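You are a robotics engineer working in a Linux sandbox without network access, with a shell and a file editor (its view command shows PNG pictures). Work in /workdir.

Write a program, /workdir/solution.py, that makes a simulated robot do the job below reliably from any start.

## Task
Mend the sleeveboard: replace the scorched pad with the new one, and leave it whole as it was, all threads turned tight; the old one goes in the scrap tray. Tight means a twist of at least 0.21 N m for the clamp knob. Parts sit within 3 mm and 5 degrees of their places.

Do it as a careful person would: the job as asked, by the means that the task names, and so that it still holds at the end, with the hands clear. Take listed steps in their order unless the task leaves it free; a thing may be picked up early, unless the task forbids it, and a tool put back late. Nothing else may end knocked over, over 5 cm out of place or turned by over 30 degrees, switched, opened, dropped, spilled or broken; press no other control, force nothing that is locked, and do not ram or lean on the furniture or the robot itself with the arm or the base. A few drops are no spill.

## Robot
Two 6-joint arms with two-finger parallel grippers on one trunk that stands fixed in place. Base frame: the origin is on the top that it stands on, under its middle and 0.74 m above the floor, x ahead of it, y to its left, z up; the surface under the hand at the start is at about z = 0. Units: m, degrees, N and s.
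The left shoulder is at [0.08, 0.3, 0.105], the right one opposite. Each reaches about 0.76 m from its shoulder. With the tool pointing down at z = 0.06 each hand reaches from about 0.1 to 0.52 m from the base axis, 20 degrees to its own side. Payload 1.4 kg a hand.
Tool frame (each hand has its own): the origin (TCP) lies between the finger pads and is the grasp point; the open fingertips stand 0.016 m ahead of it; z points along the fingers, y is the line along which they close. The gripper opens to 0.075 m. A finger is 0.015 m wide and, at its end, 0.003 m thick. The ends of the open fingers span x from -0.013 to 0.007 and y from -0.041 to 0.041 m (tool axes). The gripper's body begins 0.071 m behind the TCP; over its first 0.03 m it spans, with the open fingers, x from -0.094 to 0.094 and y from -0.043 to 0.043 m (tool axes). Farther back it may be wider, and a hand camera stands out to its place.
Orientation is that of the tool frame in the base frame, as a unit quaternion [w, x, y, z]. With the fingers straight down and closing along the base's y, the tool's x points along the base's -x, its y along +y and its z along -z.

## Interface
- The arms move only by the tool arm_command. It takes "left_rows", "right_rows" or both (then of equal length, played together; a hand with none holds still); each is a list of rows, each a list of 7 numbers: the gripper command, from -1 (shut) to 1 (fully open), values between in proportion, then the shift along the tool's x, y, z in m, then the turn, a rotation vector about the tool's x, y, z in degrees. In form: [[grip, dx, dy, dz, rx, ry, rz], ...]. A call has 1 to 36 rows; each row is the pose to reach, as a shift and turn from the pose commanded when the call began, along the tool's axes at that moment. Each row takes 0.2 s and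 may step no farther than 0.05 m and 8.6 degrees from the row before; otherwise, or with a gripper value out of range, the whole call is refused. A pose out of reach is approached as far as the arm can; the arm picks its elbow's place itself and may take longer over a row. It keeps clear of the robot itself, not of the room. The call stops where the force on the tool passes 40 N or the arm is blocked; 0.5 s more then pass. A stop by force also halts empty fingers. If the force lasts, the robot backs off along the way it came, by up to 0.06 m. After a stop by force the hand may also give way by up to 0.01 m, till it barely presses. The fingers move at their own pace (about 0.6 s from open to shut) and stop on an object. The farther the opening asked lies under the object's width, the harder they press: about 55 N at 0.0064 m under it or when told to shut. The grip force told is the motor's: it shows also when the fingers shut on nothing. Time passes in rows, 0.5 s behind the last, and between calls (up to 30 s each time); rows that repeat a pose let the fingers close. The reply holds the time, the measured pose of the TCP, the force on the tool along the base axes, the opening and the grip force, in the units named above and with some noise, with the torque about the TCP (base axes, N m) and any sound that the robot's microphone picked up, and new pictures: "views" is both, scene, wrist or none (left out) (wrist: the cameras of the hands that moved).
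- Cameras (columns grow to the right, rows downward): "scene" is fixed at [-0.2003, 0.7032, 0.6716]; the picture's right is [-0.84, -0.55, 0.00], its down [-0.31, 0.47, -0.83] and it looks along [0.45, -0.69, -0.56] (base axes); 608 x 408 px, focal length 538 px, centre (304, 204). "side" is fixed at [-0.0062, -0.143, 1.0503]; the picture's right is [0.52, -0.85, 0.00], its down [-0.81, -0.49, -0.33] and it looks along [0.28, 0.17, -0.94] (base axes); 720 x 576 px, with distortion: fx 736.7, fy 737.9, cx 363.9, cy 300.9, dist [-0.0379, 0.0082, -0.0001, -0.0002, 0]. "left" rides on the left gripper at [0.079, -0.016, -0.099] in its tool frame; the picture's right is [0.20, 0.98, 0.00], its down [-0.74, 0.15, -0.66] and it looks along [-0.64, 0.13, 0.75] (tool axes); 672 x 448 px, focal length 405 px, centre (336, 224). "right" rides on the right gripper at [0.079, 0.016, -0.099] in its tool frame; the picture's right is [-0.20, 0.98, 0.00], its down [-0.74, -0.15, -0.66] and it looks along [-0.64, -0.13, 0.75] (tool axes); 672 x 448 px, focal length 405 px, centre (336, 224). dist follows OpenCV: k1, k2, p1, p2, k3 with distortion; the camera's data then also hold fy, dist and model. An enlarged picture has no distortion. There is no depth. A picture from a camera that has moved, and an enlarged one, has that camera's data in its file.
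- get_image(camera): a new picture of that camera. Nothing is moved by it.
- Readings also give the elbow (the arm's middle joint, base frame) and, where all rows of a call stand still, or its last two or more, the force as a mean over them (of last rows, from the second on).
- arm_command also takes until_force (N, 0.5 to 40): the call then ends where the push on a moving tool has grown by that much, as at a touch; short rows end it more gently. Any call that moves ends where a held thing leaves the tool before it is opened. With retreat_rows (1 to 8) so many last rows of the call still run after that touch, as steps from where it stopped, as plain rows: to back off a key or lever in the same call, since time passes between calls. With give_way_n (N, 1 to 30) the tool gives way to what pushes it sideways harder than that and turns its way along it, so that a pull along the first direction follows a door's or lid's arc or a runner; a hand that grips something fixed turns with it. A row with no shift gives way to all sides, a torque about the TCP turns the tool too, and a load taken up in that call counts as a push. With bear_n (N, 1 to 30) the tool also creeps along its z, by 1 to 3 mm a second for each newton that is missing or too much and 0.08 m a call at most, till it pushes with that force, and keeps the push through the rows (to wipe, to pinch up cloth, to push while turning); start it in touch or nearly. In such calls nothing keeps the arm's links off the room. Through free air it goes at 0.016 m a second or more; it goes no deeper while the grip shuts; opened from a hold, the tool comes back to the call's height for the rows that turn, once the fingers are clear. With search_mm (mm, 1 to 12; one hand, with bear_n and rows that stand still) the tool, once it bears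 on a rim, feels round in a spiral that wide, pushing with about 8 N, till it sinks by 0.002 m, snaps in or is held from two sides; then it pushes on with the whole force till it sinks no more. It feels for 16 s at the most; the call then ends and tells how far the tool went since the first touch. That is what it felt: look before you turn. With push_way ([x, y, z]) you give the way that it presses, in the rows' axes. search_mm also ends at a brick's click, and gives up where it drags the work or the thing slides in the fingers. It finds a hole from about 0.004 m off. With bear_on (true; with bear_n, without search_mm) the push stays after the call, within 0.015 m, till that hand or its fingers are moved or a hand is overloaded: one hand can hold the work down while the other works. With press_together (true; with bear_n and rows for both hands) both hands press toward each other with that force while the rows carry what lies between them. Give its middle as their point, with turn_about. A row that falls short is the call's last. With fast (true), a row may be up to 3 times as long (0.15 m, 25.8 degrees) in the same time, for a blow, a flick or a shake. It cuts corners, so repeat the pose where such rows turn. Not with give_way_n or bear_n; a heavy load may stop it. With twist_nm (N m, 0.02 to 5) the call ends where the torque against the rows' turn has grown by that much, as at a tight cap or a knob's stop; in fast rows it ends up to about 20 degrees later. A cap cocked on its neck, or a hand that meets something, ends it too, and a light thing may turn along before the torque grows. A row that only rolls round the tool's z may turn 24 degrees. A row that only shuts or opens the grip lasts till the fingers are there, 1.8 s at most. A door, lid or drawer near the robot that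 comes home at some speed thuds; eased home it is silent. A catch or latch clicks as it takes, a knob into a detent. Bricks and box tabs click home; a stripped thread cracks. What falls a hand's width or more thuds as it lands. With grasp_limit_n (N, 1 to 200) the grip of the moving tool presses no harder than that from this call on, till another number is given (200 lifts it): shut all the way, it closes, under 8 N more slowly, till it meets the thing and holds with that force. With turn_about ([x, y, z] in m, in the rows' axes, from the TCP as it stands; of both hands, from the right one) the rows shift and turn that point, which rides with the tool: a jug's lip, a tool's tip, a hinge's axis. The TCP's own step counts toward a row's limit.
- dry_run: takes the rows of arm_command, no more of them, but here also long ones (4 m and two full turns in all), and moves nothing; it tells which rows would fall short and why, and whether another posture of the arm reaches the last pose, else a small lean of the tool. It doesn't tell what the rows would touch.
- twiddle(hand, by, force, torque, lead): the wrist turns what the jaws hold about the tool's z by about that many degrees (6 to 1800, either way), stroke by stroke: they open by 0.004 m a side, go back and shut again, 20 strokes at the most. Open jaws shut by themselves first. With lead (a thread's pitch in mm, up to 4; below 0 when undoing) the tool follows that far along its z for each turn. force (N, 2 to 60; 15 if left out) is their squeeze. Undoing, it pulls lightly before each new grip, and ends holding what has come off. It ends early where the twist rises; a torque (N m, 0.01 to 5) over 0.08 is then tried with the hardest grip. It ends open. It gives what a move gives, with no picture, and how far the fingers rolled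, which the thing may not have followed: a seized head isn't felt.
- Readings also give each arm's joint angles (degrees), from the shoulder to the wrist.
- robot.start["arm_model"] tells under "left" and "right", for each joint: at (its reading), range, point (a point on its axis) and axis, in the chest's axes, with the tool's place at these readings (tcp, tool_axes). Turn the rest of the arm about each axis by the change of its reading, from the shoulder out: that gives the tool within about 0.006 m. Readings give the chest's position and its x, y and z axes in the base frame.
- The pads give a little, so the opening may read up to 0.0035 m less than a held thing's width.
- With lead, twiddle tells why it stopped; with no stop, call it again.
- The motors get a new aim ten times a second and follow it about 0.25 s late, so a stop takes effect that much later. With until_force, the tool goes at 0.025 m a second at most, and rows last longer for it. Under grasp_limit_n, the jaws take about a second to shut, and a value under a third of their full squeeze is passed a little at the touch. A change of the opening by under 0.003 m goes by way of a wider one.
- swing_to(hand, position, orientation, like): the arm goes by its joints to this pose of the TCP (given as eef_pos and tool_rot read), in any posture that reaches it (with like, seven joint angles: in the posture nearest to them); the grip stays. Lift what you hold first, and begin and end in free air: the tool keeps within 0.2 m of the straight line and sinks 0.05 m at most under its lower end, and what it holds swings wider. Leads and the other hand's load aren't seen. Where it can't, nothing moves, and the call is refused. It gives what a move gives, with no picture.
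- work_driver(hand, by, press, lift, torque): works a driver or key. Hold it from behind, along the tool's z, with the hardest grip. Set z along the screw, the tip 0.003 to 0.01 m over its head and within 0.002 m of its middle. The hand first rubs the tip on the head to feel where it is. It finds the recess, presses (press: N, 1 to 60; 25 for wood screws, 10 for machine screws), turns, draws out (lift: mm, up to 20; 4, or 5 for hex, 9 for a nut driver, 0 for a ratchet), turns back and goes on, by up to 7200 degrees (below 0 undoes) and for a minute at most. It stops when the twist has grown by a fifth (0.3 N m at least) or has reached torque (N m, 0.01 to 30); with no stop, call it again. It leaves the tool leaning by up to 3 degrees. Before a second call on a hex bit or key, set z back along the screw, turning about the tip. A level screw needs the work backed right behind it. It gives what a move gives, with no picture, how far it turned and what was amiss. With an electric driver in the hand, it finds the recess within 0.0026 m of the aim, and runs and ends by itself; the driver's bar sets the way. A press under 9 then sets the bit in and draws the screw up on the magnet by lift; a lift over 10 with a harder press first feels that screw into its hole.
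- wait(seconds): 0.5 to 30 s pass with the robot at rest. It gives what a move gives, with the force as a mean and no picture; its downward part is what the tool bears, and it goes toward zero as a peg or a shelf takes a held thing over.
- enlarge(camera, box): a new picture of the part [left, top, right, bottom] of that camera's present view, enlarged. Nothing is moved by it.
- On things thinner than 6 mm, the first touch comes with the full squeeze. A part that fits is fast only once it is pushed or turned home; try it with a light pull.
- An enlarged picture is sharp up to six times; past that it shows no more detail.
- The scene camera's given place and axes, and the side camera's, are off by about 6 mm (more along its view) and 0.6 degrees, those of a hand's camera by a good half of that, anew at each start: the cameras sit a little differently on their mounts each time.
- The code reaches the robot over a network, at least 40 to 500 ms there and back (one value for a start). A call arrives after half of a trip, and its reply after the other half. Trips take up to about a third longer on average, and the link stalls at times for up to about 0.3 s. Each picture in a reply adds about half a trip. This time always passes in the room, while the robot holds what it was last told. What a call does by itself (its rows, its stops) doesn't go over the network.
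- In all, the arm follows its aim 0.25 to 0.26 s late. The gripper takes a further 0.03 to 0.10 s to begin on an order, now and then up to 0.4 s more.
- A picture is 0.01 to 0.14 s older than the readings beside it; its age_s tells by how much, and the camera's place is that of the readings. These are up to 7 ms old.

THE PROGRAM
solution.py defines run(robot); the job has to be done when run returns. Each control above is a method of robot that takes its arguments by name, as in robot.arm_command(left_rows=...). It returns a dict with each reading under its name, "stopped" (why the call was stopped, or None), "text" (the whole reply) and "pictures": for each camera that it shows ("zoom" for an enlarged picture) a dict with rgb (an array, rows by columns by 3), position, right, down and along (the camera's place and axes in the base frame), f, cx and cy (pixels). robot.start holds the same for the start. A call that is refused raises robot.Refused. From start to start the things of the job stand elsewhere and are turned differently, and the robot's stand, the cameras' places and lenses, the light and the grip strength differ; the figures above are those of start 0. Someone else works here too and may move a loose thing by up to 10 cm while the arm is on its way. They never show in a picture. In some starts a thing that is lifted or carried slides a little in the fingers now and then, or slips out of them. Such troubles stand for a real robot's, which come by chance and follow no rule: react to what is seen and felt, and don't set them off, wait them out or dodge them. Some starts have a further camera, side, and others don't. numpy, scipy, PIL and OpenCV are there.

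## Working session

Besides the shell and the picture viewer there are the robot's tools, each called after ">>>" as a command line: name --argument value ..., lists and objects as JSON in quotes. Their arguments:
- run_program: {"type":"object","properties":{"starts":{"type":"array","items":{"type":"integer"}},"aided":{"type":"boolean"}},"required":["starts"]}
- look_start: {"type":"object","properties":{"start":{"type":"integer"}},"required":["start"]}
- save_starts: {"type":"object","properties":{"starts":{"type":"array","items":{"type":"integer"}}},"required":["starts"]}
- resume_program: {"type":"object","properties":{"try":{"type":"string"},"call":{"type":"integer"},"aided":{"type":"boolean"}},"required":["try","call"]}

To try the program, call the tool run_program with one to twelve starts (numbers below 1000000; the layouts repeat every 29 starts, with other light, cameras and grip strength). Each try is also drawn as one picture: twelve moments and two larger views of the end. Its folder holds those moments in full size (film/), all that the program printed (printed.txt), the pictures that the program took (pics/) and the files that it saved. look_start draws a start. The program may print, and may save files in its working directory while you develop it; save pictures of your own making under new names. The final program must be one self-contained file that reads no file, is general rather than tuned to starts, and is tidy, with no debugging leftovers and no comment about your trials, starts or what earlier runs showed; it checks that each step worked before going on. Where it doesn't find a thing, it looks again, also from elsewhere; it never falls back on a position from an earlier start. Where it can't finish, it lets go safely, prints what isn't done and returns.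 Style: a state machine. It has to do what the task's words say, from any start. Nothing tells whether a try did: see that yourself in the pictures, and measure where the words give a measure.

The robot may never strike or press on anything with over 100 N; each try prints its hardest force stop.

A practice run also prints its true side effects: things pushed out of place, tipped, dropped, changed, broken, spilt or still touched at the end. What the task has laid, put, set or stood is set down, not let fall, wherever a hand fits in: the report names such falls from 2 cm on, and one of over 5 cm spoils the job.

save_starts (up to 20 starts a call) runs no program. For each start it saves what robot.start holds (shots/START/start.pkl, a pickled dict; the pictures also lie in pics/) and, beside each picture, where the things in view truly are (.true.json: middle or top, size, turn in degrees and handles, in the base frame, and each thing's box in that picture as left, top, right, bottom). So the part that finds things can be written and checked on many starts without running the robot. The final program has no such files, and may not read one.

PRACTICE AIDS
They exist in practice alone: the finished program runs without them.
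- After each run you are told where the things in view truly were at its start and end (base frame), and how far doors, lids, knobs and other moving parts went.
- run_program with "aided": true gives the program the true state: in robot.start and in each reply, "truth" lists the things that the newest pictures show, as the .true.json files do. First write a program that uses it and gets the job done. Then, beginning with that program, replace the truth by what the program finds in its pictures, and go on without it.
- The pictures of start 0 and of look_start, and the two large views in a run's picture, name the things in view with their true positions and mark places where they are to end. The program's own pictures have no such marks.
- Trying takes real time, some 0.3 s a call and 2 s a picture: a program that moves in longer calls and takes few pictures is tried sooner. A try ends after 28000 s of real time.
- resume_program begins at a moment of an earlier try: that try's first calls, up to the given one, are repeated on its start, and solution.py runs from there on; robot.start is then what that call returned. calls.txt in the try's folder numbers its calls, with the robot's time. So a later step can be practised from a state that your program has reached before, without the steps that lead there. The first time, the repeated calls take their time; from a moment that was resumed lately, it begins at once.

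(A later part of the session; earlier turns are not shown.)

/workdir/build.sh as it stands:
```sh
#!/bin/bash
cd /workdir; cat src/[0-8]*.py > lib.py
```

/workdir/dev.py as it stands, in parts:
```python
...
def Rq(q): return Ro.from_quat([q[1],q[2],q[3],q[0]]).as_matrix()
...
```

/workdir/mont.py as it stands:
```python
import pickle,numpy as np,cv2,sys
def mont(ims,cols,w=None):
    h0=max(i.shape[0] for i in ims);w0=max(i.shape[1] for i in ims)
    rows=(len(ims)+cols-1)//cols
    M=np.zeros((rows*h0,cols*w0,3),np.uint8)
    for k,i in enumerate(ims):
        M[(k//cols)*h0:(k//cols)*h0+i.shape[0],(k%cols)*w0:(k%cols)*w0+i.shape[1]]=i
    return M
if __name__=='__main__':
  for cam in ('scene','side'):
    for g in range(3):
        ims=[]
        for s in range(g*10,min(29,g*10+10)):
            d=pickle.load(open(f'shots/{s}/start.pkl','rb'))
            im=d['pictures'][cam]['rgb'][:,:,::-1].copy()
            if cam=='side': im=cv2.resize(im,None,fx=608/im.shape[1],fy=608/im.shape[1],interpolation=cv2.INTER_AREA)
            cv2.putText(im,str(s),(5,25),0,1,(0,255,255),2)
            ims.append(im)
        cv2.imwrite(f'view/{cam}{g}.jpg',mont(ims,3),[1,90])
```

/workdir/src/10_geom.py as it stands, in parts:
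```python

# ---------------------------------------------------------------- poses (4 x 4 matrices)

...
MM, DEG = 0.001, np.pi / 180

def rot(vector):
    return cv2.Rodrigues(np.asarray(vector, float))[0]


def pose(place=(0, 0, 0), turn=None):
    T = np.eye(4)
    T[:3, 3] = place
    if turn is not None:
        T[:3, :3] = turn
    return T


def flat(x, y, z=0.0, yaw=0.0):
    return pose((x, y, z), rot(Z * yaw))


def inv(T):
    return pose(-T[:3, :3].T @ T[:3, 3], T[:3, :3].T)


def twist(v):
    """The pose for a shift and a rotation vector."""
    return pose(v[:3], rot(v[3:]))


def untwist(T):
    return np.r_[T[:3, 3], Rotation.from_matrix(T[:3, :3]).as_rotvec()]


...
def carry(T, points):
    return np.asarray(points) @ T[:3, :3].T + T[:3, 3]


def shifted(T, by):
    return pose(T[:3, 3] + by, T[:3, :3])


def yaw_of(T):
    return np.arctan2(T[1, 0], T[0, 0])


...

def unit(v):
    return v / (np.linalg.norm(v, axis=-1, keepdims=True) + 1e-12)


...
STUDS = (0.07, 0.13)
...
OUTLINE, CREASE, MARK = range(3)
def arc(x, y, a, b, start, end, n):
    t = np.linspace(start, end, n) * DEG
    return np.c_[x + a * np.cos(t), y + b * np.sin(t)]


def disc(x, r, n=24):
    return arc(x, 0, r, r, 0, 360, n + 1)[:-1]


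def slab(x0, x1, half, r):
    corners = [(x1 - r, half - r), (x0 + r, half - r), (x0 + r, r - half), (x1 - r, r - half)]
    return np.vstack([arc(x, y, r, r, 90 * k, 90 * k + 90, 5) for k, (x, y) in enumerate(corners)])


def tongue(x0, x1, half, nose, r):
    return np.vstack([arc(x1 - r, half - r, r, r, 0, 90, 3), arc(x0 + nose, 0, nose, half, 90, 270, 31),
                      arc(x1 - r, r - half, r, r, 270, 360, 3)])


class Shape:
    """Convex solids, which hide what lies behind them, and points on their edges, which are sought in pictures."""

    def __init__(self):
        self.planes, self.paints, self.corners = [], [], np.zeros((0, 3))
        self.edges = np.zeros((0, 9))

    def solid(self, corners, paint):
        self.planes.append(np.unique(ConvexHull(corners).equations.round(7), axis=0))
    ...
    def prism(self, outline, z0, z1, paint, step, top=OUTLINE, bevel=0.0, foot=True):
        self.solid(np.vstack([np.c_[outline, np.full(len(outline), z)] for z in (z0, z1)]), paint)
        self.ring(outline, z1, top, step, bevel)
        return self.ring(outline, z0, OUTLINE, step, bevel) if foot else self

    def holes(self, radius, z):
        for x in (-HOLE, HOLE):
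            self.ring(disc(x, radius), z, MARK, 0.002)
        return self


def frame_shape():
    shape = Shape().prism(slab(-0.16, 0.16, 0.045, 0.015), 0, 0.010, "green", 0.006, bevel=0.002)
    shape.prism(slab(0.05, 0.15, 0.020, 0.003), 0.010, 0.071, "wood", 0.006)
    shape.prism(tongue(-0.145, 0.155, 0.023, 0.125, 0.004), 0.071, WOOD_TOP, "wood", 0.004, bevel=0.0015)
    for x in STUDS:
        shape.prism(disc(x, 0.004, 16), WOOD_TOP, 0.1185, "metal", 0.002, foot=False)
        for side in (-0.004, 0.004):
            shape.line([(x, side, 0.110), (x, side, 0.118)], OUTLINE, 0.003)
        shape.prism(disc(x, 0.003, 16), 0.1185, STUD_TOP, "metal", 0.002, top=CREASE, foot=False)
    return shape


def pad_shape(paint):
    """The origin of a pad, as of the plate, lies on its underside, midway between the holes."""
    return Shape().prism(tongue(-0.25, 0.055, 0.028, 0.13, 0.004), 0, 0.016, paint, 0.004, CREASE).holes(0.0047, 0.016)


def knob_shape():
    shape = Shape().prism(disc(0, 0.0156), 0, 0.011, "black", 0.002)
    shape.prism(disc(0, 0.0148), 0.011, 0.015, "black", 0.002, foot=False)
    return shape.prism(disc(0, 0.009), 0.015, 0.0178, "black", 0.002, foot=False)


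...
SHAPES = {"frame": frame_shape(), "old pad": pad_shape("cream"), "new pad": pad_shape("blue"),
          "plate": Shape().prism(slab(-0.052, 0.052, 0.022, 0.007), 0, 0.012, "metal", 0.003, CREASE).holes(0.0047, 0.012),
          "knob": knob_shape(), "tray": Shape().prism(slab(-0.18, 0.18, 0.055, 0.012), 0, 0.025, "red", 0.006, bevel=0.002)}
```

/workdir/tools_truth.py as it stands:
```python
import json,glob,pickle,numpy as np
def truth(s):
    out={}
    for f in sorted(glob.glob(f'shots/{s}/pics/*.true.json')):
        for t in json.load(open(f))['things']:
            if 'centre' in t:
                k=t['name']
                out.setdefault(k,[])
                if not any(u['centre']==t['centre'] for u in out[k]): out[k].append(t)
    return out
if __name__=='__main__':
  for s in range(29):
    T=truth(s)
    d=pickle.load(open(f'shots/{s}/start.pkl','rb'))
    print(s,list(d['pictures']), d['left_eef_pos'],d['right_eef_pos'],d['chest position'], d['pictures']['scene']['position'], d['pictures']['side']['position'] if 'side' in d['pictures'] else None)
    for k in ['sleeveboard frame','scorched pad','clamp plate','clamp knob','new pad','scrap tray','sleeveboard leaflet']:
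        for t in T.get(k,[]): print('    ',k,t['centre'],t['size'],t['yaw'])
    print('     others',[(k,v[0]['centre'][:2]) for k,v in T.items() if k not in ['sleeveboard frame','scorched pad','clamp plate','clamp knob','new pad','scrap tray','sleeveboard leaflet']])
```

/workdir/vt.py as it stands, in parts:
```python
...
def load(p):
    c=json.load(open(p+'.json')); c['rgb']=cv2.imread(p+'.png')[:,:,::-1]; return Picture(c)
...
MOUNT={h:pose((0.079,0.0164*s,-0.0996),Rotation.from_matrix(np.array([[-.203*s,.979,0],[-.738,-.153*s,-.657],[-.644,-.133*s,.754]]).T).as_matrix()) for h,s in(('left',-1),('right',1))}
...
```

View /workdir/view/a.jpg

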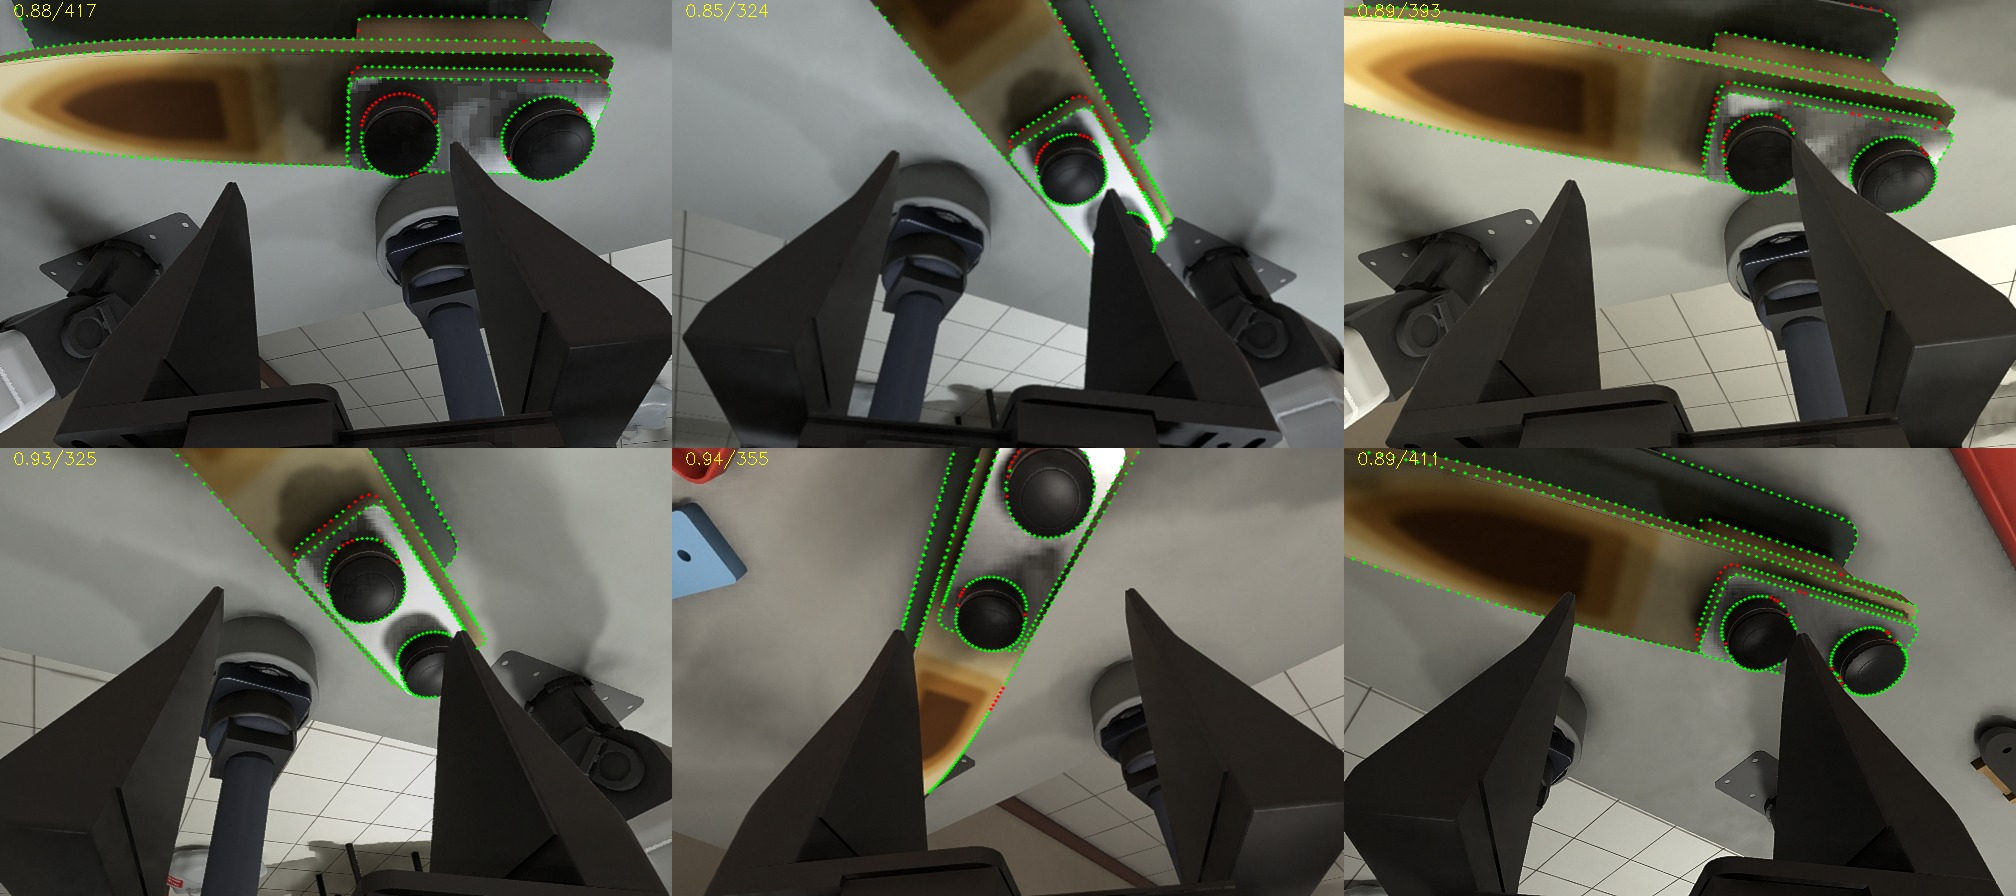

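```bash
cd /workdir && python - <<'E'
s=open('src/10_geom.py').read()
a=s.index('def tongue');b=s.index('class Shape')
s=s[:a]+'''def tongue(x0, x1, half, nose, r):
    c, s = arc(0, 0, 1, 1, 0, 180, 33).T
    tip = np.c_[x0 + nose * (1 - np.abs(s) ** 0.812), half * np.sign(c) * np.abs(c) ** 0.894]
    return np.vstack([arc(x1 - r, half - r, r, r, 0, 90, 3), tip, arc(x1 - r, r - half, r, r, 270, 360, 3)])


'''+s[b:]
s=s.replace('slab(-0.16, 0.16, 0.045, 0.015), 0, 0.010, "green", 0.006, bevel=0.002','slab(-0.1601, 0.1601, 0.0451, 0.015), 0, 0.0105, "green", 0.006, bevel=0.0013')
s=s.replace('slab(0.05, 0.15, 0.020, 0.003), 0.010, 0.071','slab(0.051, 0.1497, 0.0192, 0.003), 0.0105, 0.071')
s=s.replace('tongue(-0.145, 0.155, 0.023, 0.125, 0.004)','tongue(-0.145, 0.1545, 0.023, 0.165, 0.004)')
s=s.replace('return Shape().prism(tongue(-0.25, 0.055, 0.028, 0.13, 0.004), 0, 0.016, paint, 0.004, CREASE).holes(0.0047, 0.016)','outline = tongue(-0.25, 0.0552, 0.0281, 0.17, 0.004)\n    return Shape().prism(outline, 0, 0.016, paint, 0.004, CREASE, bevel=0.0005).holes(0.0047, 0.016)')
s=s.replace('''prism(disc(0, 0.0156), 0, 0.011, "black", 0.002)
    shape.prism(disc(0, 0.0148), 0.011, 0.015,''','''prism(disc(0, 0.016), 0, 0.0107, "black", 0.002, bevel=0.0015)
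    shape.prism(disc(0, 0.0153), 0.0107, 0.0147,''').replace("disc(0, 0.009), 0.015,","disc(0, 0.009), 0.0147,")
s=s.replace("slab(-0.052, 0.052, 0.022, 0.007)","slab(-0.0519, 0.0519, 0.0219, 0.006)")
open('src/10_geom.py','w').write(s)
E
./build.sh; python - <<'E'
import sys;sys.path.insert(0,'/workdir')
import pickle,cv2,os
os.chdir('/workdir')
from mont import mont
ims=[]
for s in(8,9,15):
    d=pickle.load(open(f'shots/{s}/start.pkl','rb'))['pictures']
    ims+=[cv2.resize(d[c]['rgb'][:,:,::-1],None,fx=640/d[c]['rgb'].shape[1],fy=640/d[c]['rgb'].shape[1]) for c in('scene','side')]
cv2.imwrite('view/a.jpg',mont(ims[0::2]+ims[1::2],3),[1,90])
from tools_truth import truth
for s in range(29):
    T=truth(s);d=pickle.load(open(f'shots/{s}/start.pkl','rb'))['pictures']
    f=lambda k:'(%.2f,%.2f,%d)'%(*T[k][0]['centre'][:2],T[k][0]['yaw']) if k in T else '-'
    print(s,'B',f('sleeveboard frame'),'N',f('new pad'),'T',f('scrap tray'),'L',f('sleeveboard leaflet'),T['sleeveboard leaflet'][0]['size'] if s<2 else '','side' in d)
E
```

```text
0 B (0.20,0.01,-69) N (0.35,0.26,-92) T (0.38,-0.11,-91) L (0.57,0.09,-89) [0.42, 0.193, 0.265] True
1 B (0.23,-0.08,-98) N (0.43,0.24,-97) T (0.39,-0.13,-83) L (0.60,0.03,-89) [0.42, 0.193, 0.265] True
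2 B (0.17,0.01,-115) N (0.32,0.30,17) T (0.40,0.01,-78) L (0.63,0.13,-89)  True
3 B (0.19,0.06,-118) N (0.38,0.24,-96) T (0.41,-0.16,-81) L (0.63,0.10,-89)  True
4 B (0.21,-0.07,-65) N (0.44,0.29,-80) T (0.42,-0.20,-82) L (0.62,0.08,-89)  True
5 B (0.20,-0.08,-94) N (0.36,0.35,8) T (0.44,-0.12,-80) L (0.64,0.07,-91)  True
6 B (0.20,-0.05,-51) N (0.44,0.12,-95) T (0.43,-0.25,-93) L (0.62,-0.11,-89)  True
7 B (0.21,-0.04,-63) N (0.42,0.18,-108) T (0.40,-0.27,-92) L (0.62,-0.11,-86)  True
8 B (0.23,0.19,-101) N (0.12,0.51,-147) T (0.38,0.22,-90) L -  True
9 B (0.28,0.01,-96) N (0.22,0.43,-74) T - L (0.62,0.27,-95)  True
10 B (0.18,-0.01,-123) N (0.35,0.33,13) T (0.40,-0.08,-93) L (0.64,0.08,-92)  True
11 B (0.27,0.01,-99) N (0.46,0.31,-96) T (0.43,-0.10,-96) L (0.64,0.08,-92)  True
12 B (0.23,-0.05,-120) N (0.31,0.28,14) T (0.46,-0.04,-93) L (0.65,0.14,-89)  True
13 B (0.22,0.10,-65) N (0.34,0.47,18) T (0.43,-0.05,-93) L (0.62,0.12,-87)  True
14 B (0.29,-0.07,-89) N (0.30,0.28,25) T (0.43,-0.03,-85) L (0.64,0.07,-92)  True
15 B (0.23,0.15,-80) N (0.41,0.24,89) T (0.40,-0.20,-92) L (0.60,-0.00,-91)  True
16 B (0.20,-0.07,-86) N (0.28,0.37,93) T (0.36,-0.15,-87) L (0.61,0.09,-89)  True
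17 B (0.20,-0.05,-111) N (0.42,0.37,-96) T (0.44,-0.14,-89) L (0.63,0.10,-91)  True
18 B (0.13,0.03,-94) N (0.31,0.34,67) T (0.34,-0.05,-100) L (0.55,-0.04,-89)  True
19 B (0.17,-0.02,-74) N (0.32,0.31,-152) T (0.41,-0.11,-97) L (0.63,0.13,-85)  True
20 B (0.26,0.06,-109) N (0.41,0.26,-86) T (0.43,-0.12,-90) L (0.61,0.06,-91)  True
21 B (0.18,0.04,-66) N (0.41,0.28,-119) T (0.41,-0.08,-91) L (0.63,0.03,-91)  True
22 B (0.20,-0.06,-120) N (0.37,0.24,-175) T (0.44,-0.09,-78) L (0.65,0.21,-91)  True
23 B (0.15,0.04,-90) N (0.26,0.48,80) T (0.36,-0.09,-89) L (0.59,0.15,-92)  True
24 B (0.18,0.05,-115) N (0.35,0.28,-91) T (0.39,-0.12,-100) L (0.60,0.13,-90)  True
25 B (0.22,-0.04,-79) N (0.44,0.23,79) T (0.39,-0.27,-85) L (0.62,0.01,-89)  True
26 B (0.24,-0.07,-70) N (0.28,0.21,13) T (0.43,-0.10,-93) L (0.63,0.04,-91)  True
27 B (0.19,-0.07,-101) N (0.48,0.18,90) T (0.35,-0.09,-94) L (0.63,-0.12,-88)  True
28 B (0.20,0.06,-55) N (0.26,0.45,72) T - L (0.60,0.28,-90)  True
```

View /workdir/view/a.jpg

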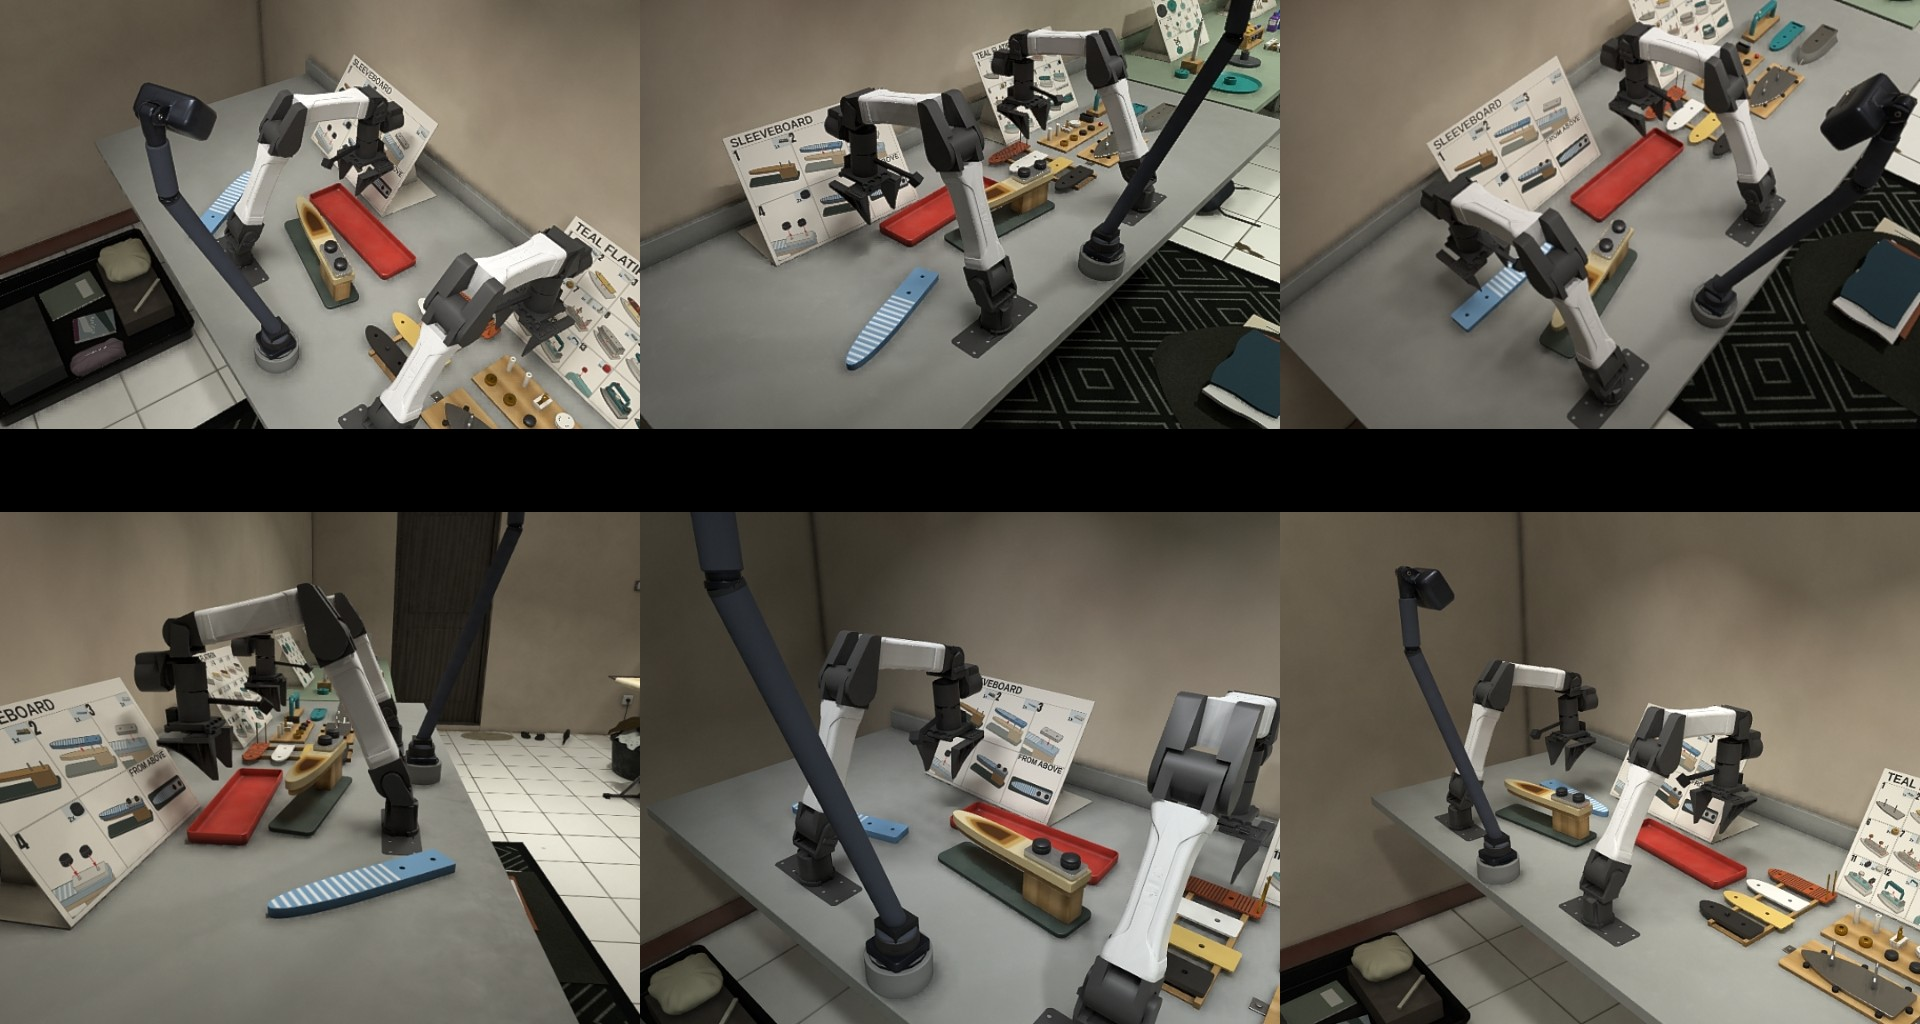

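```bash
cd /workdir && python - <<'E'
s=open('src/10_geom.py').read()
a=s.index('def rot(vector)');b=s.index('def untwist')
s=s[:a]+'''def rot(vector):
    vector = np.asarray(vector, float)
    return Rotation.from_rotvec(vector.reshape(-1, 3)).as_matrix().reshape(*vector.shape, 3)


def pose(place=(0, 0, 0), turn=np.eye(3)):
    T = np.zeros(np.broadcast_shapes(np.shape(place)[:-1], np.shape(turn)[:-2]) + (4, 4))
    T[..., :3, :3], T[..., :3, 3], T[..., 3, 3] = turn, place, 1
    return T


def flat(x=0.0, y=0.0, z=0.0, yaw=0.0):
    return pose(np.stack(np.broadcast_arrays(x, y, z), -1), rot(np.multiply.outer(yaw, Z)))


def inv(T):
    back = np.swapaxes(T[..., :3, :3], -1, -2)
    return pose(-(back @ T[..., :3, 3:])[..., 0], back)


def twist(v):
    """The pose for a shift and a rotation vector."""
    return pose(v[..., :3], rot(v[..., 3:]))


'''+s[b:]
s=s.replace("    return np.r_[T[:3, 3], Rotation.from_matrix(T[:3, :3]).as_rotvec()]","    return np.concatenate([T[..., :3, 3], Rotation.from_matrix(T[..., :3, :3]).as_rotvec()], -1)")
s=s.replace("    return np.asarray(points) @ T[:3, :3].T + T[:3, 3]","    moved = np.asarray(points) @ np.swapaxes(T[..., :3, :3], -1, -2)\n    return moved + (T[..., None, :3, 3] if T.ndim > 2 else T[:3, 3])")
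s=s.replace("    return pose(T[:3, 3] + by, T[:3, :3])","    return pose(T[..., :3, 3] + by, T[..., :3, :3])")
s=s.replace("np.arctan2(T[1, 0], T[0, 0])","np.arctan2(T[..., 1, 0], T[..., 0, 0])")
s=s.replace("def unit(v):","def wrap(angle):\n    return (angle + np.pi) % (2 * np.pi) - np.pi\n\n\ndef unit(v):")
s=s.replace("poses (4 x 4 matrices)","poses (4 x 4 matrices, or stacks of them)")
open('src/10_geom.py','w').write(s)
E
cat > src/30_chain.py <<'E'


# ---------------------------------------------------------------- kinematics

class Chain:
    """An arm's joints: one about the vertical, three about parallel level axes, and two that cross in the wrist.

    Places in the plane of the arm are complex numbers: outward + 1j * upward.
    """

    def __init__(self, model, chest):
        joints = [k for k, (low, high) in enumerate(model["range"]) if high > low]
        self.at, self.limits = np.array(model["at"])[joints] * DEG, np.array(model["range"])[joints].T * DEG
        points, axes = np.array(model["point"])[joints] + chest, unit(np.array(model["axis"])[joints])
        self.foot, self.level = points[0] * (1, 1, 0), unit(axes[1] * (1, 1, 0))
        self.out = np.cross(self.level, Z)
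        self.signs = np.sign(np.r_[axes[0] @ Z, axes[1:4] @ self.level, 1, 1])
        self.nod = unit(axes[4] - self.level * (axes[4] @ self.level))
        self.roll = unit(axes[5] - self.nod * (axes[5] @ self.nod))
        wrist = points[5] + self.roll * ((points[4] - points[5]) @ self.roll)
        self.links = np.diff(np.r_[0, (np.vstack([points[1:4], wrist]) - self.foot) @ (self.out + 1j * Z)])
        self.turn = Rotation.from_matrix(np.array(model["tool_axes"]).T).as_matrix()
        self.wrist = self.turn.T @ (wrist - model["tcp"] - chest)

    def bones(self, q):
        """The places of shoulder, elbow, forearm's end and wrist."""
        d = (q - self.at) * self.signs
        pitch = np.cumsum(d[..., :4], -1) - d[..., :1]
        places = np.cumsum(self.links * np.exp(-1j * pitch), -1)[..., None]
        return self.foot + places.real * (rot(d[..., :1] * Z) @ self.out)[..., None, :] + places.imag * Z

    def tool(self, q):
        d = (q - self.at) * self.signs
        turn = rot(d[..., :1] * Z) @ rot(d[..., 1:4].sum(-1, keepdims=True) * self.level)
        turn = turn @ rot(d[..., 4:5] * self.nod) @ rot(d[..., 5:] * self.roll) @ self.turn
        return pose(self.bones(q)[..., 3, :] - turn @ self.wrist, turn)

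    def joints(self, T):
        """The joint angles for a tool pose; where it is too far, the elbow is straight and thus out of its range."""
        turn = T[..., :3, :3] @ self.turn.T
        wrist = T[..., :3, 3] + T[..., :3, :3] @ self.wrist - self.foot
        swing = np.angle(wrist @ (self.out + 1j * self.level))
        turn = rot(-swing[..., None] * Z) @ turn
        plane, hand = self.out + 1j * Z, np.sign(self.nod @ np.cross(self.level, self.roll))
        pitch = -np.angle(hand * np.cross(self.level, turn @ self.roll) @ plane / (self.nod @ plane))
        base, upper, fore, last = self.links
        span = np.hypot(wrist[..., 0], wrist[..., 1]) + 1j * wrist[..., 2] - last * np.exp(-1j * pitch) - base
        bend = -np.arccos(np.clip((abs(span) ** 2 - abs(upper) ** 2 - abs(fore) ** 2) / (2 * abs(upper * fore)), -1, 1))
        shoulder = -np.angle(span / (abs(upper) + abs(fore) * np.exp(1j * bend)) / upper)
        elbow = np.angle(fore / upper) - bend
        turn = rot(-pitch[..., None] * self.level) @ turn
        nod = np.angle(turn @ self.roll @ (self.roll + 1j * np.cross(self.nod, self.roll)))
        roll = -np.angle(self.nod @ turn @ (self.nod + 1j * np.cross(self.roll, self.nod)))
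        return self.at + self.signs * np.stack([swing, shoulder, elbow, pitch - shoulder - elbow, nod, roll], -1)

    def room(self, q):
        """How far the joint that is nearest to an end of its range stays from it."""
        return np.minimum(q - self.limits[0], self.limits[1] - q).min(-1)
E
./build.sh; cat > t9.py <<'E'
from vt import *
from dev import Rq
from tools_truth import truth
np.set_printoptions(suppress=True,linewidth=200,precision=2)
D=pickle.load(open('calfit.pkl','rb'));E=[];E2=[]
for d in D:
    h=d['h'];C=Chain(d['model'][h],np.array([0,0,.105]));T=pose(d['r'][h+'_eef_pos'],Rq(d['r'][h+'_tool_rot']))
    q=C.joints(T);E.append(np.r_[q/DEG-np.array(d['r'][h+'_joint angles'])[[0,1,3,4,5,6]],np.abs(C.tool(q)-T).max()*1e3])
    E2.append(untwist(inv(T)@d['told']@inv(MOUNT[h]))*[1e3,1e3,1e3,57.3,57.3,57.3])
print(np.mean(E,0),np.std(E,0));print(np.mean(E2,0),np.std(E2,0),C.links,C.wrist)
DOWN=pose(turn=np.diag([-1.,1,-1]))
for s in range(29):
    m=pickle.load(open(f'shots/{s}/start.pkl','rb'))['arm_model'];f=truth(s)['sleeveboard frame'][0];B=flat(*f['centre'][:2],0,f['yaw']*DEG);o=''
    for x in STUDS:
        for h in('right','left'):
            C=Chain(m[h],np.array([0,0,.105]));y=np.arange(0,360,3)*DEG;o+=' | '+h[0]+' r%.2f'%np.linalg.norm(carry(B,[x,0,0])-C.foot)
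            for z in(.139,.146):
                q=C.joints(B@flat(x,0,z,y)@DOWN);ok=np.abs(q[:,5])<114*DEG
                o+=' %3d q4 %.0f'%(3*(C.room(q)>3*DEG).sum(),q[ok,3].max()/DEG)
    print(s,o)
E
python t9.py
```

```text
[-0.   -0.01 -0.    0.01  0.   -0.01  0.  ] [0.05 0.06 0.08 0.06 0.06 0.06 0.  ]
[ 0.06 -0.17 -0.39  0.    0.05 -0.  ] [0.38 0.31 0.47 0.09 0.09 0.05] [ 0.02+0.1j   0.11+0.24j  0.25+0.01j -0.  -0.07j] [-0.04 -0.   -0.17]
0  | r r0.29 246 q4 80 246 q4 82 | l r0.40  33 q4 95   0 q4 98 | r r0.26 249 q4 79 249 q4 81 | l r0.46   0 q4 108   0 q4 109
1  | r r0.22 252 q4 81 252 q4 83 | l r0.48   0 q4 108   0 q4 109 | r r0.18 258 q4 84 222 q4 86 | l r0.54   0 q4 105   0 q4 106
2  | r r0.26 249 q4 79 249 q4 81 | l r0.36 123 q4 88  81 q4 90 | r r0.20 255 q4 82 255 q4 84 | l r0.41   0 q4 108   0 q4 109
3  | r r0.32 246 q4 82 246 q4 84 | l r0.32 246 q4 82 246 q4 84 | r r0.26 249 q4 79 249 q4 81 | l r0.36 138 q4 87  90 q4 89
4  | r r0.24 249 q4 80 249 q4 81 | l r0.47   0 q4 108   0 q4 109 | r r0.23 249 q4 80 249 q4 82 | l r0.53   0 q4 105   0 q4 106
5  | r r0.21 252 q4 82 252 q4 83 | l r0.47   0 q4 108   0 q4 109 | r r0.16 231 q4 86 195 q4 87 | l r0.52   0 q4 106   0 q4 106
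6  | r r0.27 246 q4 79 246 q4 81 | l r0.45   0 q4 108   0 q4 109 | r r0.27 249 q4 79 249 q4 81 | l r0.51   0 q4 107   0 q4 107
7  | r r0.27 249 q4 79 249 q4 81 | l r0.44   0 q4 108   0 q4 109 | r r0.25 246 q4 79 246 q4 81 | l r0.50   0 q4 107   0 q4 108
8  | r r0.45   0 q4 108   0 q4 109 | l r0.24 249 q4 80 249 q4 81 | r r0.39  51 q4 94  12 q4 96 | l r0.28 246 q4 80 246 q4 81
9  | r r0.32 243 q4 82 243 q4 84 | l r0.42   0 q4 108   0 q4 109 | r r0.27 246 q4 79 246 q4 81 | l r0.47   0 q4 108   0 q4 109
10  | r r0.24 249 q4 80 249 q4 81 | l r0.38  72 q4 92  33 q4 94 | r r0.18 255 q4 84 246 q4 85 | l r0.43   0 q4 108   0 q4 109
11  | r r0.31 246 q4 82 246 q4 84 | l r0.40  12 q4 99   0 q4 102 | r r0.26 249 q4 79 249 q4 81 | l r0.45   0 q4 108   0 q4 109
12  | r r0.23 249 q4 80 249 q4 82 | l r0.43   0 q4 108   0 q4 109 | r r0.17 240 q4 86 198 q4 87 | l r0.48   0 q4 108   0 q4 109
13  | r r0.39  48 q4 94   6 q4 96 | l r0.32 243 q4 83 243 q4 84 | r r0.36 138 q4 87  93 q4 89 | l r0.38  78 q4 91  36 q4 93
14  | r r0.28 246 q4 80 246 q4 81 | l r0.50   0 q4 107   0 q4 108 | r r0.25 249 q4 79 249 q4 81 | l r0.55   0 q4 104   0 q4 105
15  | r r0.43   0 q4 108   0 q4 109 | l r0.29 246 q4 80 246 q4 82 | r r0.38  78 q4 91  39 q4 93 | l r0.34 246 q4 84 162 q4 86
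16  | r r0.22 252 q4 81 252 q4 82 | l r0.46   0 q4 108   0 q4 109 | r r0.18 255 q4 84 243 q4 85 | l r0.52   0 q4 106   0 q4 107
17  | r r0.22 252 q4 81 252 q4 83 | l r0.43   0 q4 108   0 q4 109 | r r0.16 216 q4 87 177 q4 88 | l r0.48   0 q4 108   0 q4 109
18  | r r0.27 246 q4 79 246 q4 81 | l r0.34 243 q4 85 144 q4 87 | r r0.21 252 q4 81 252 q4 83 | l r0.40  21 q4 97   0 q4 100
19  | r r0.25 246 q4 79 246 q4 81 | l r0.41   3 q4 100   0 q4 105 | r r0.21 252 q4 82 252 q4 83 | l r0.47   0 q4 108   0 q4 109
20  | r r0.35 213 q4 85 135 q4 87 | l r0.35 174 q4 86 117 q4 88 | r r0.29 246 q4 80 246 q4 82 | l r0.39  45 q4 94   3 q4 97
21  | r r0.31 246 q4 82 246 q4 84 | l r0.36 147 q4 87  99 q4 89 | r r0.28 246 q4 80 246 q4 81 | l r0.42   0 q4 108   0 q4 109
22  | r r0.21 252 q4 82 252 q4 83 | l r0.44   0 q4 108   0 q4 109 | r r0.15 183 q4 88 141 q4 90 | l r0.48   0 q4 108   0 q4 109
23  | r r0.28 246 q4 80 246 q4 81 | l r0.35 198 q4 85 126 q4 87 | r r0.22 249 q4 81 249 q4 82 | l r0.41   6 q4 99   0 q4 103
24  | r r0.30 246 q4 81 246 q4 82 | l r0.33 243 q4 83 219 q4 85 | r r0.24 249 q4 80 249 q4 81 | l r0.38  87 q4 90  45 q4 92
25  | r r0.26 249 q4 79 249 q4 81 | l r0.44   0 q4 108   0 q4 109 | r r0.23 249 q4 81 249 q4 82 | l r0.50   0 q4 107   0 q4 107
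26  | r r0.27 246 q4 79 246 q4 81 | l r0.48   0 q4 108   0 q4 109 | r r0.25 249 q4 79 249 q4 81 | l r0.54   0 q4 105   0 q4 106
27  | r r0.20 252 q4 83 252 q4 84 | l r0.46   0 q4 108   0 q4 109 | r r0.15 189 q4 88 144 q4 90 | l r0.51   0 q4 106   0 q4 107
28  | r r0.35 180 q4 86 120 q4 88 | l r0.35 183 q4 86 123 q4 87 | r r0.33 243 q4 83 216 q4 85 | l r0.41   0 q4 101   0 q4 108
```

```bash
cd /workdir && cat > solution.py <<'E'
import sys,pickle; sys.path.insert(0,'/workdir')
from lib import *
from dev import Rq
DOWN=pose(turn=np.diag([-1.,1,-1]))
def run(robot):
    r=robot.start;rng=np.random.default_rng(0);out=[]
    for h,sy in(('right',-1),('left',1)):
        C=Chain(r['arm_model'][h] if 'arm_model' in r else robot.start['arm_model'][h],np.array([0,0,.105]))
        rd=lambda r:pose(r[h+'_eef_pos'],Rq(r[h+'_tool_rot']))
        print(C.joints(rd(r))/DEG)
        aim=flat(.3,.3*sy,.175)@DOWN@twist(np.r_[0,0,0,0,-8*DEG,0]);qq=Rotation.from_matrix(aim[:3,:3]).as_quat()
        r=robot.swing_to(hand=h,position=aim[:3,3].tolist(),orientation=[qq[3],*qq[:3]]);print(r['text'][-300:],r['clock'])
        qa=C.joints(aim);print(qa/DEG,(qa-C.joints(rd(r)))/DEG)
        n=0
        while n<36:
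            if n%3==0:
                az=rng.uniform(-70,20)*sy*DEG;rad=rng.uniform(.17,.42)
                T=flat(.06+rad*np.cos(az),.3*sy+rad*np.sin(az),rng.uniform(.18,.21),az)@twist(np.r_[0,0,0,0,-rng.uniform(0,30)*DEG,0])@flat(yaw=rng.uniform(-100,100)*DEG)@DOWN
                q=C.joints(T)
            else: q=qa+rng.normal(size=6)*DEG*(1.5 if n%3==1 else .5)
            if C.room(q)<2*DEG: continue
            k=int(np.abs(q-qa).sum()/DEG/8)+2
            if k>36: continue
            Ts=C.tool(qa+(q-qa)*np.linspace(0,1,k+1)[1:,None]);v=untwist(inv(C.tool(qa))@Ts);v[:,3:]/=DEG
            r=robot.arm_command(**{h+'_rows':np.c_[np.ones(k),v].tolist()});q1=C.joints(rd(r))
            r2=robot.wait(seconds=.5);q2=C.joints(rd(r2))
            out.append(dict(h=h,qa0=qa,qa=q,q1=q1,q2=q2,bones=C.bones(q),p=rd(r)[:3,3],foot=C.foot,stop=r['stopped'],F=r2[h+'_wrist_force'],T=r2[h+'_wrist_torque']));qa=q;n+=1
        aim=flat(.3,.33*sy,.175)@DOWN@twist(np.r_[0,0,0,0,-8*DEG,0]);qq=Rotation.from_matrix(aim[:3,:3]).as_quat()
        r=robot.swing_to(hand=h,position=aim[:3,3].tolist(),orientation=[qq[3],*qq[:3]])
    pickle.dump(out,open('lag.pkl','wb'))
E
python - <<'E'
import sys,os;os.chdir('/workdir');sys.path.insert(0,'.')
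from tools_truth import truth
for s in(0,8,20):
    print([(k,v[0]['centre'][:2],v[0]['foot_top_z'][1]) for k,v in truth(s).items() if 'sleeve' not in k and 'clamp' not in k])
E
```

```text
[('new pad', [0.355, 0.261], 0.016), ('scorched pad', [0.203, 0.004], 0.101), ('insulating board', [0.364, -0.434], 0.016), ('heating element', [0.442, -0.443], 0.078), ('plate rest', [0.323, -0.461], 0.012), ('mica sheet', [0.286, -0.443], 0.015), ('scrap tray', [0.384, -0.108], 0.025), ('pressure plate', [0.208, -0.434], 0.029), ('brass thumb nut', [0.35, -0.61], 0.023)]
[('new pad', [0.121, 0.507], 0.016), ('scorched pad', [0.233, 0.186], 0.101), ('brass thumb nut', [0.35, -0.31], 0.023), ('scrap tray', [0.383, 0.22], 0.025), ('parts board', [0.378, -0.41], 0.024), ('heating element', [0.442, -0.143], 0.078), ('insulating board', [0.364, -0.134], 0.016), ('plate rest', [0.323, -0.161], 0.012), ('mica sheet', [0.286, -0.143], 0.015)]
[('new pad', [0.415, 0.261], 0.016), ('scorched pad', [0.258, 0.06], 0.101), ('scrap tray', [0.426, -0.12], 0.025), ('insulating board', [0.414, -0.484], 0.016), ('mica sheet', [0.336, -0.493], 0.015), ('plate rest', [0.373, -0.511], 0.012), ('heating element', [0.492, -0.493], 0.078), ('pressure plate', [0.258, -0.484], 0.029)]
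```

>>> run_program --starts '[1,5]'

```text
start 1: the program ran to its end; ended at 247 s after 148 calls; force stops 0; side effects: none; picture: runs/011_start1/film.png
truly, at the start (base frame, m): sleeveboard frame middle [0.232, -0.084, 0.06], turned -98.0 degrees; new pad middle [0.431, 0.243, 0.008], turned -97.0 degrees; clamp plate middle [0.218, -0.183, 0.107], turned -98.0 degrees; clamp knob middle [0.222, -0.153, 0.122], turned -98.0 degrees; clamp knob middle [0.214, -0.213, 0.122], turned -98.0 degrees; scorched pad middle [0.231, -0.086, 0.093], turned -98.0 degrees; scrap tray top [0.392, -0.13, 0.004], turned -83.0 degrees; scrap tray middle [0.392, -0.13, 0.013], turned -83.0 degrees; insulating board middle [0.414, -0.484, 0.014], turned -90.0 degrees; mica sheet middle [0.336, -0.493, 0.014], turned -90.0 degrees; plate rest middle [0.373, -0.511, 0.006], turned -90.0 degrees; heating element middle [0.492, -0.493, 0.045], turned -90.0 degrees; pressure plate middle [0.258, -0.484, 0.021], turned -90.0 degrees; sleeveboard leaflet middle [0.603, 0.032, 0.133], turned -89.0 degrees; brass thumb nut middle [0.4, -0.66, 0.017], turned -90.0 degrees; ceramic sleeve middle [0.456, -0.66, 0.03], turned -90.0 degrees
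truly, at the end (base frame, m): sleeveboard frame middle [0.232, -0.084, 0.06], turned -98.0 degrees; new pad middle [0.431, 0.243, 0.008], turned -97.0 degrees; clamp plate middle [0.218, -0.183, 0.107], turned -98.0 degrees; clamp knob middle [0.222, -0.153, 0.122], turned -98.0 degrees; clamp knob middle [0.214, -0.213, 0.122], turned -98.0 degrees; scorched pad middle [0.231, -0.086, 0.093], turned -98.0 degrees; scrap tray top [0.392, -0.13, 0.004], turned -83.0 degrees; pressure plate middle [0.258, -0.484, 0.021], turned -90.0 degrees; mica sheet middle [0.336, -0.493, 0.014], turned -90.0 degrees; insulating board middle [0.414, -0.484, 0.014], turned -90.0 degrees; plate rest middle [0.373, -0.511, 0.006], turned -90.0 degrees; scrap tray middle [0.392, -0.13, 0.013], turned -83.0 degrees; heating element middle [0.492, -0.493, 0.045], turned -90.0 degrees; brass thumb nut middle [0.4, -0.66, 0.017], turned -90.0 degrees; ceramic sleeve middle [0.456, -0.66, 0.03], turned -90.0 degrees; sleeveboard leaflet middle [0.603, 0.032, 0.133], turned -89.0 degrees
[ 0.54399411 26.32540233 73.77277555 81.7418297  89.63004966  0.76374185]
0.5, 2.6]
right_wrist_torque: [0.02, 0.02, -0.06]
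right_opening: 0.075
right_gripper_force: 0.0
right_joint angles: [0.2, -3.6, 0.0, 95.0, 80.3, 89.8, 0.5]
right_elbow: [0.0619, -0.3, 0.3677]
chest position: [-0.0, 0.0001, 0.105]
chest axes: [[1.0, -0.0001, 0.0], [0.0001, 1.0, 0.0], [0.0, 0.0, 1.0]] 1.2
[ 7.18439733e-03 -3.68222855e+00  9.58682019e+01  7.98247411e+01
  8.99945559e+01  3.57833527e-03] [-0.22740378 -0.03325447  0.85746077 -0.4474207   0.17042019 -0.58468681]
[ 0.60200333 25.23675251 76.59730272 78.9582983  89.41739944  0.59793145]
.9, -2.3]
right_wrist_torque: [-0.01, -0.01, -0.03]
right_opening: 0.075
right_gripper_force: 0.1
right_joint angles: [-6.5, -4.0, 0.0, 96.4, 79.6, 89.5, -6.1]
right_elbow: [0.0614, -0.3009, 0.3674]
chest position: [-0.0, 0.0001, 0.105]
chest axes: [[1.0, 0.0, 0.0], [0.0, 1.0, 0.0], [0.0, 0.0, 1.0]] 130.0
[-8.54965398e-04 -3.68673378e+00  9.58836135e+01  7.97994485e+01
  8.99990522e+01 -9.07653387e-04] [-0.27486789  0.27888266  0.42355448  0.3608401   0.41354304 -0.30764094]

start 5: the program ran to its end; ended at 258 s after 148 calls; force stops 0; side effects: none; picture: runs/011_start5/film.png
truly, at the start (base frame, m): sleeveboard frame middle [0.204, -0.076, 0.06], turned -94.0 degrees; new pad middle [0.365, 0.352, 0.008], turned 8.0 degrees; clamp plate middle [0.197, -0.176, 0.107], turned -94.0 degrees; clamp knob middle [0.199, -0.146, 0.122], turned -94.0 degrees; clamp knob middle [0.194, -0.206, 0.122], turned -94.0 degrees; scorched pad middle [0.204, -0.079, 0.093], turned -94.0 degrees; scrap tray top [0.439, -0.121, 0.004], turned -80.0 degrees; scrap tray middle [0.439, -0.121, 0.013], turned -80.0 degrees; insulating board middle [0.414, -0.484, 0.014], turned -90.0 degrees; mica sheet middle [0.336, -0.493, 0.014], turned -90.0 degrees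; plate rest middle [0.373, -0.511, 0.006], turned -90.0 degrees; heating element middle [0.492, -0.493, 0.045], turned -90.0 degrees; pressure plate middle [0.258, -0.484, 0.021], turned -90.0 degrees; sleeveboard leaflet middle [0.643, 0.065, 0.133], turned -91.0 degrees; brass thumb nut middle [0.4, -0.66, 0.017], turned -90.0 degrees; ceramic sleeve middle [0.456, -0.66, 0.03], turned -90.0 degrees
truly, at the end (base frame, m): sleeveboard frame middle [0.204, -0.076, 0.06], turned -94.0 degrees; new pad middle [0.365, 0.352, 0.008], turned 8.0 degrees; clamp plate middle [0.197, -0.176, 0.107], turned -94.0 degrees; clamp knob middle [0.199, -0.146, 0.122], turned -94.0 degrees; clamp knob middle [0.194, -0.206, 0.122], turned -94.0 degrees; scorched pad middle [0.204, -0.079, 0.093], turned -94.0 degrees; scrap tray top [0.439, -0.121, 0.004], turned -80.0 degrees; pressure plate middle [0.258, -0.484, 0.021], turned -90.0 degrees; mica sheet middle [0.336, -0.493, 0.014], turned -90.0 degrees; insulating board middle [0.414, -0.484, 0.014], turned -90.0 degrees; plate rest middle [0.373, -0.511, 0.006], turned -90.0 degrees; scrap tray middle [0.439, -0.121, 0.013], turned -80.0 degrees; heating element middle [0.492, -0.493, 0.045], turned -90.0 degrees; brass thumb nut middle [0.4, -0.66, 0.017], turned -90.0 degrees; ceramic sleeve middle [0.456, -0.66, 0.03], turned -90.0 degrees; ceramic sleeve middle [0.456, -0.705, 0.03], turned -90.0 degrees
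[ 0.59734884 26.2565528  73.76431057 81.80513876 89.63525893  0.59712824]
.4, 1.0, 2.5]
right_wrist_torque: [0.01, 0.04, -0.06]
right_opening: 0.075
right_gripper_force: 0.0
right_joint angles: [0.2, -3.5, 0.0, 95.3, 80.1, 89.7, 0.4]
right_elbow: [0.0632, -0.2993, 0.3711]
chest position: [-0.0, 0.0001, 0.105]
chest axes: [[1.0, 0.0, 0.0], [0.0, 1.0, 0.0], [0.0, 0.0, 1.0]] 1.3
[ 4.32280997e-03 -3.68126664e+00  9.58532516e+01  7.98243646e+01
  8.99986874e+01  9.88123134e-03] [-0.23183291 -0.17840433  0.56587508 -0.23876177  0.29394774 -0.48261712]
[ 0.57497708 25.35150875 76.15946294 79.07146759 89.53516821  0.57091324]
0.9, -1.7]
right_wrist_torque: [-0.01, 0.02, -0.07]
right_opening: 0.075
right_gripper_force: 0.1
right_joint angles: [-6.3, -3.7, 0.0, 96.0, 79.6, 89.7, -6.0]
right_elbow: [0.0618, -0.2998, 0.3713]
chest position: [-0.0, 0.0001, 0.105]
chest axes: [[1.0, 0.0, 0.0], [0.0, 1.0, 0.0], [0.0, 0.0, 1.0]] 135.5
[-3.87522388e-03 -3.67153916e+00  9.58632266e+01  7.98224033e+01
  8.99984810e+01 -5.59596106e-03] [-0.2031604   0.00473992  0.52941286 -0.50831073  0.30639314 -0.33948363]
```

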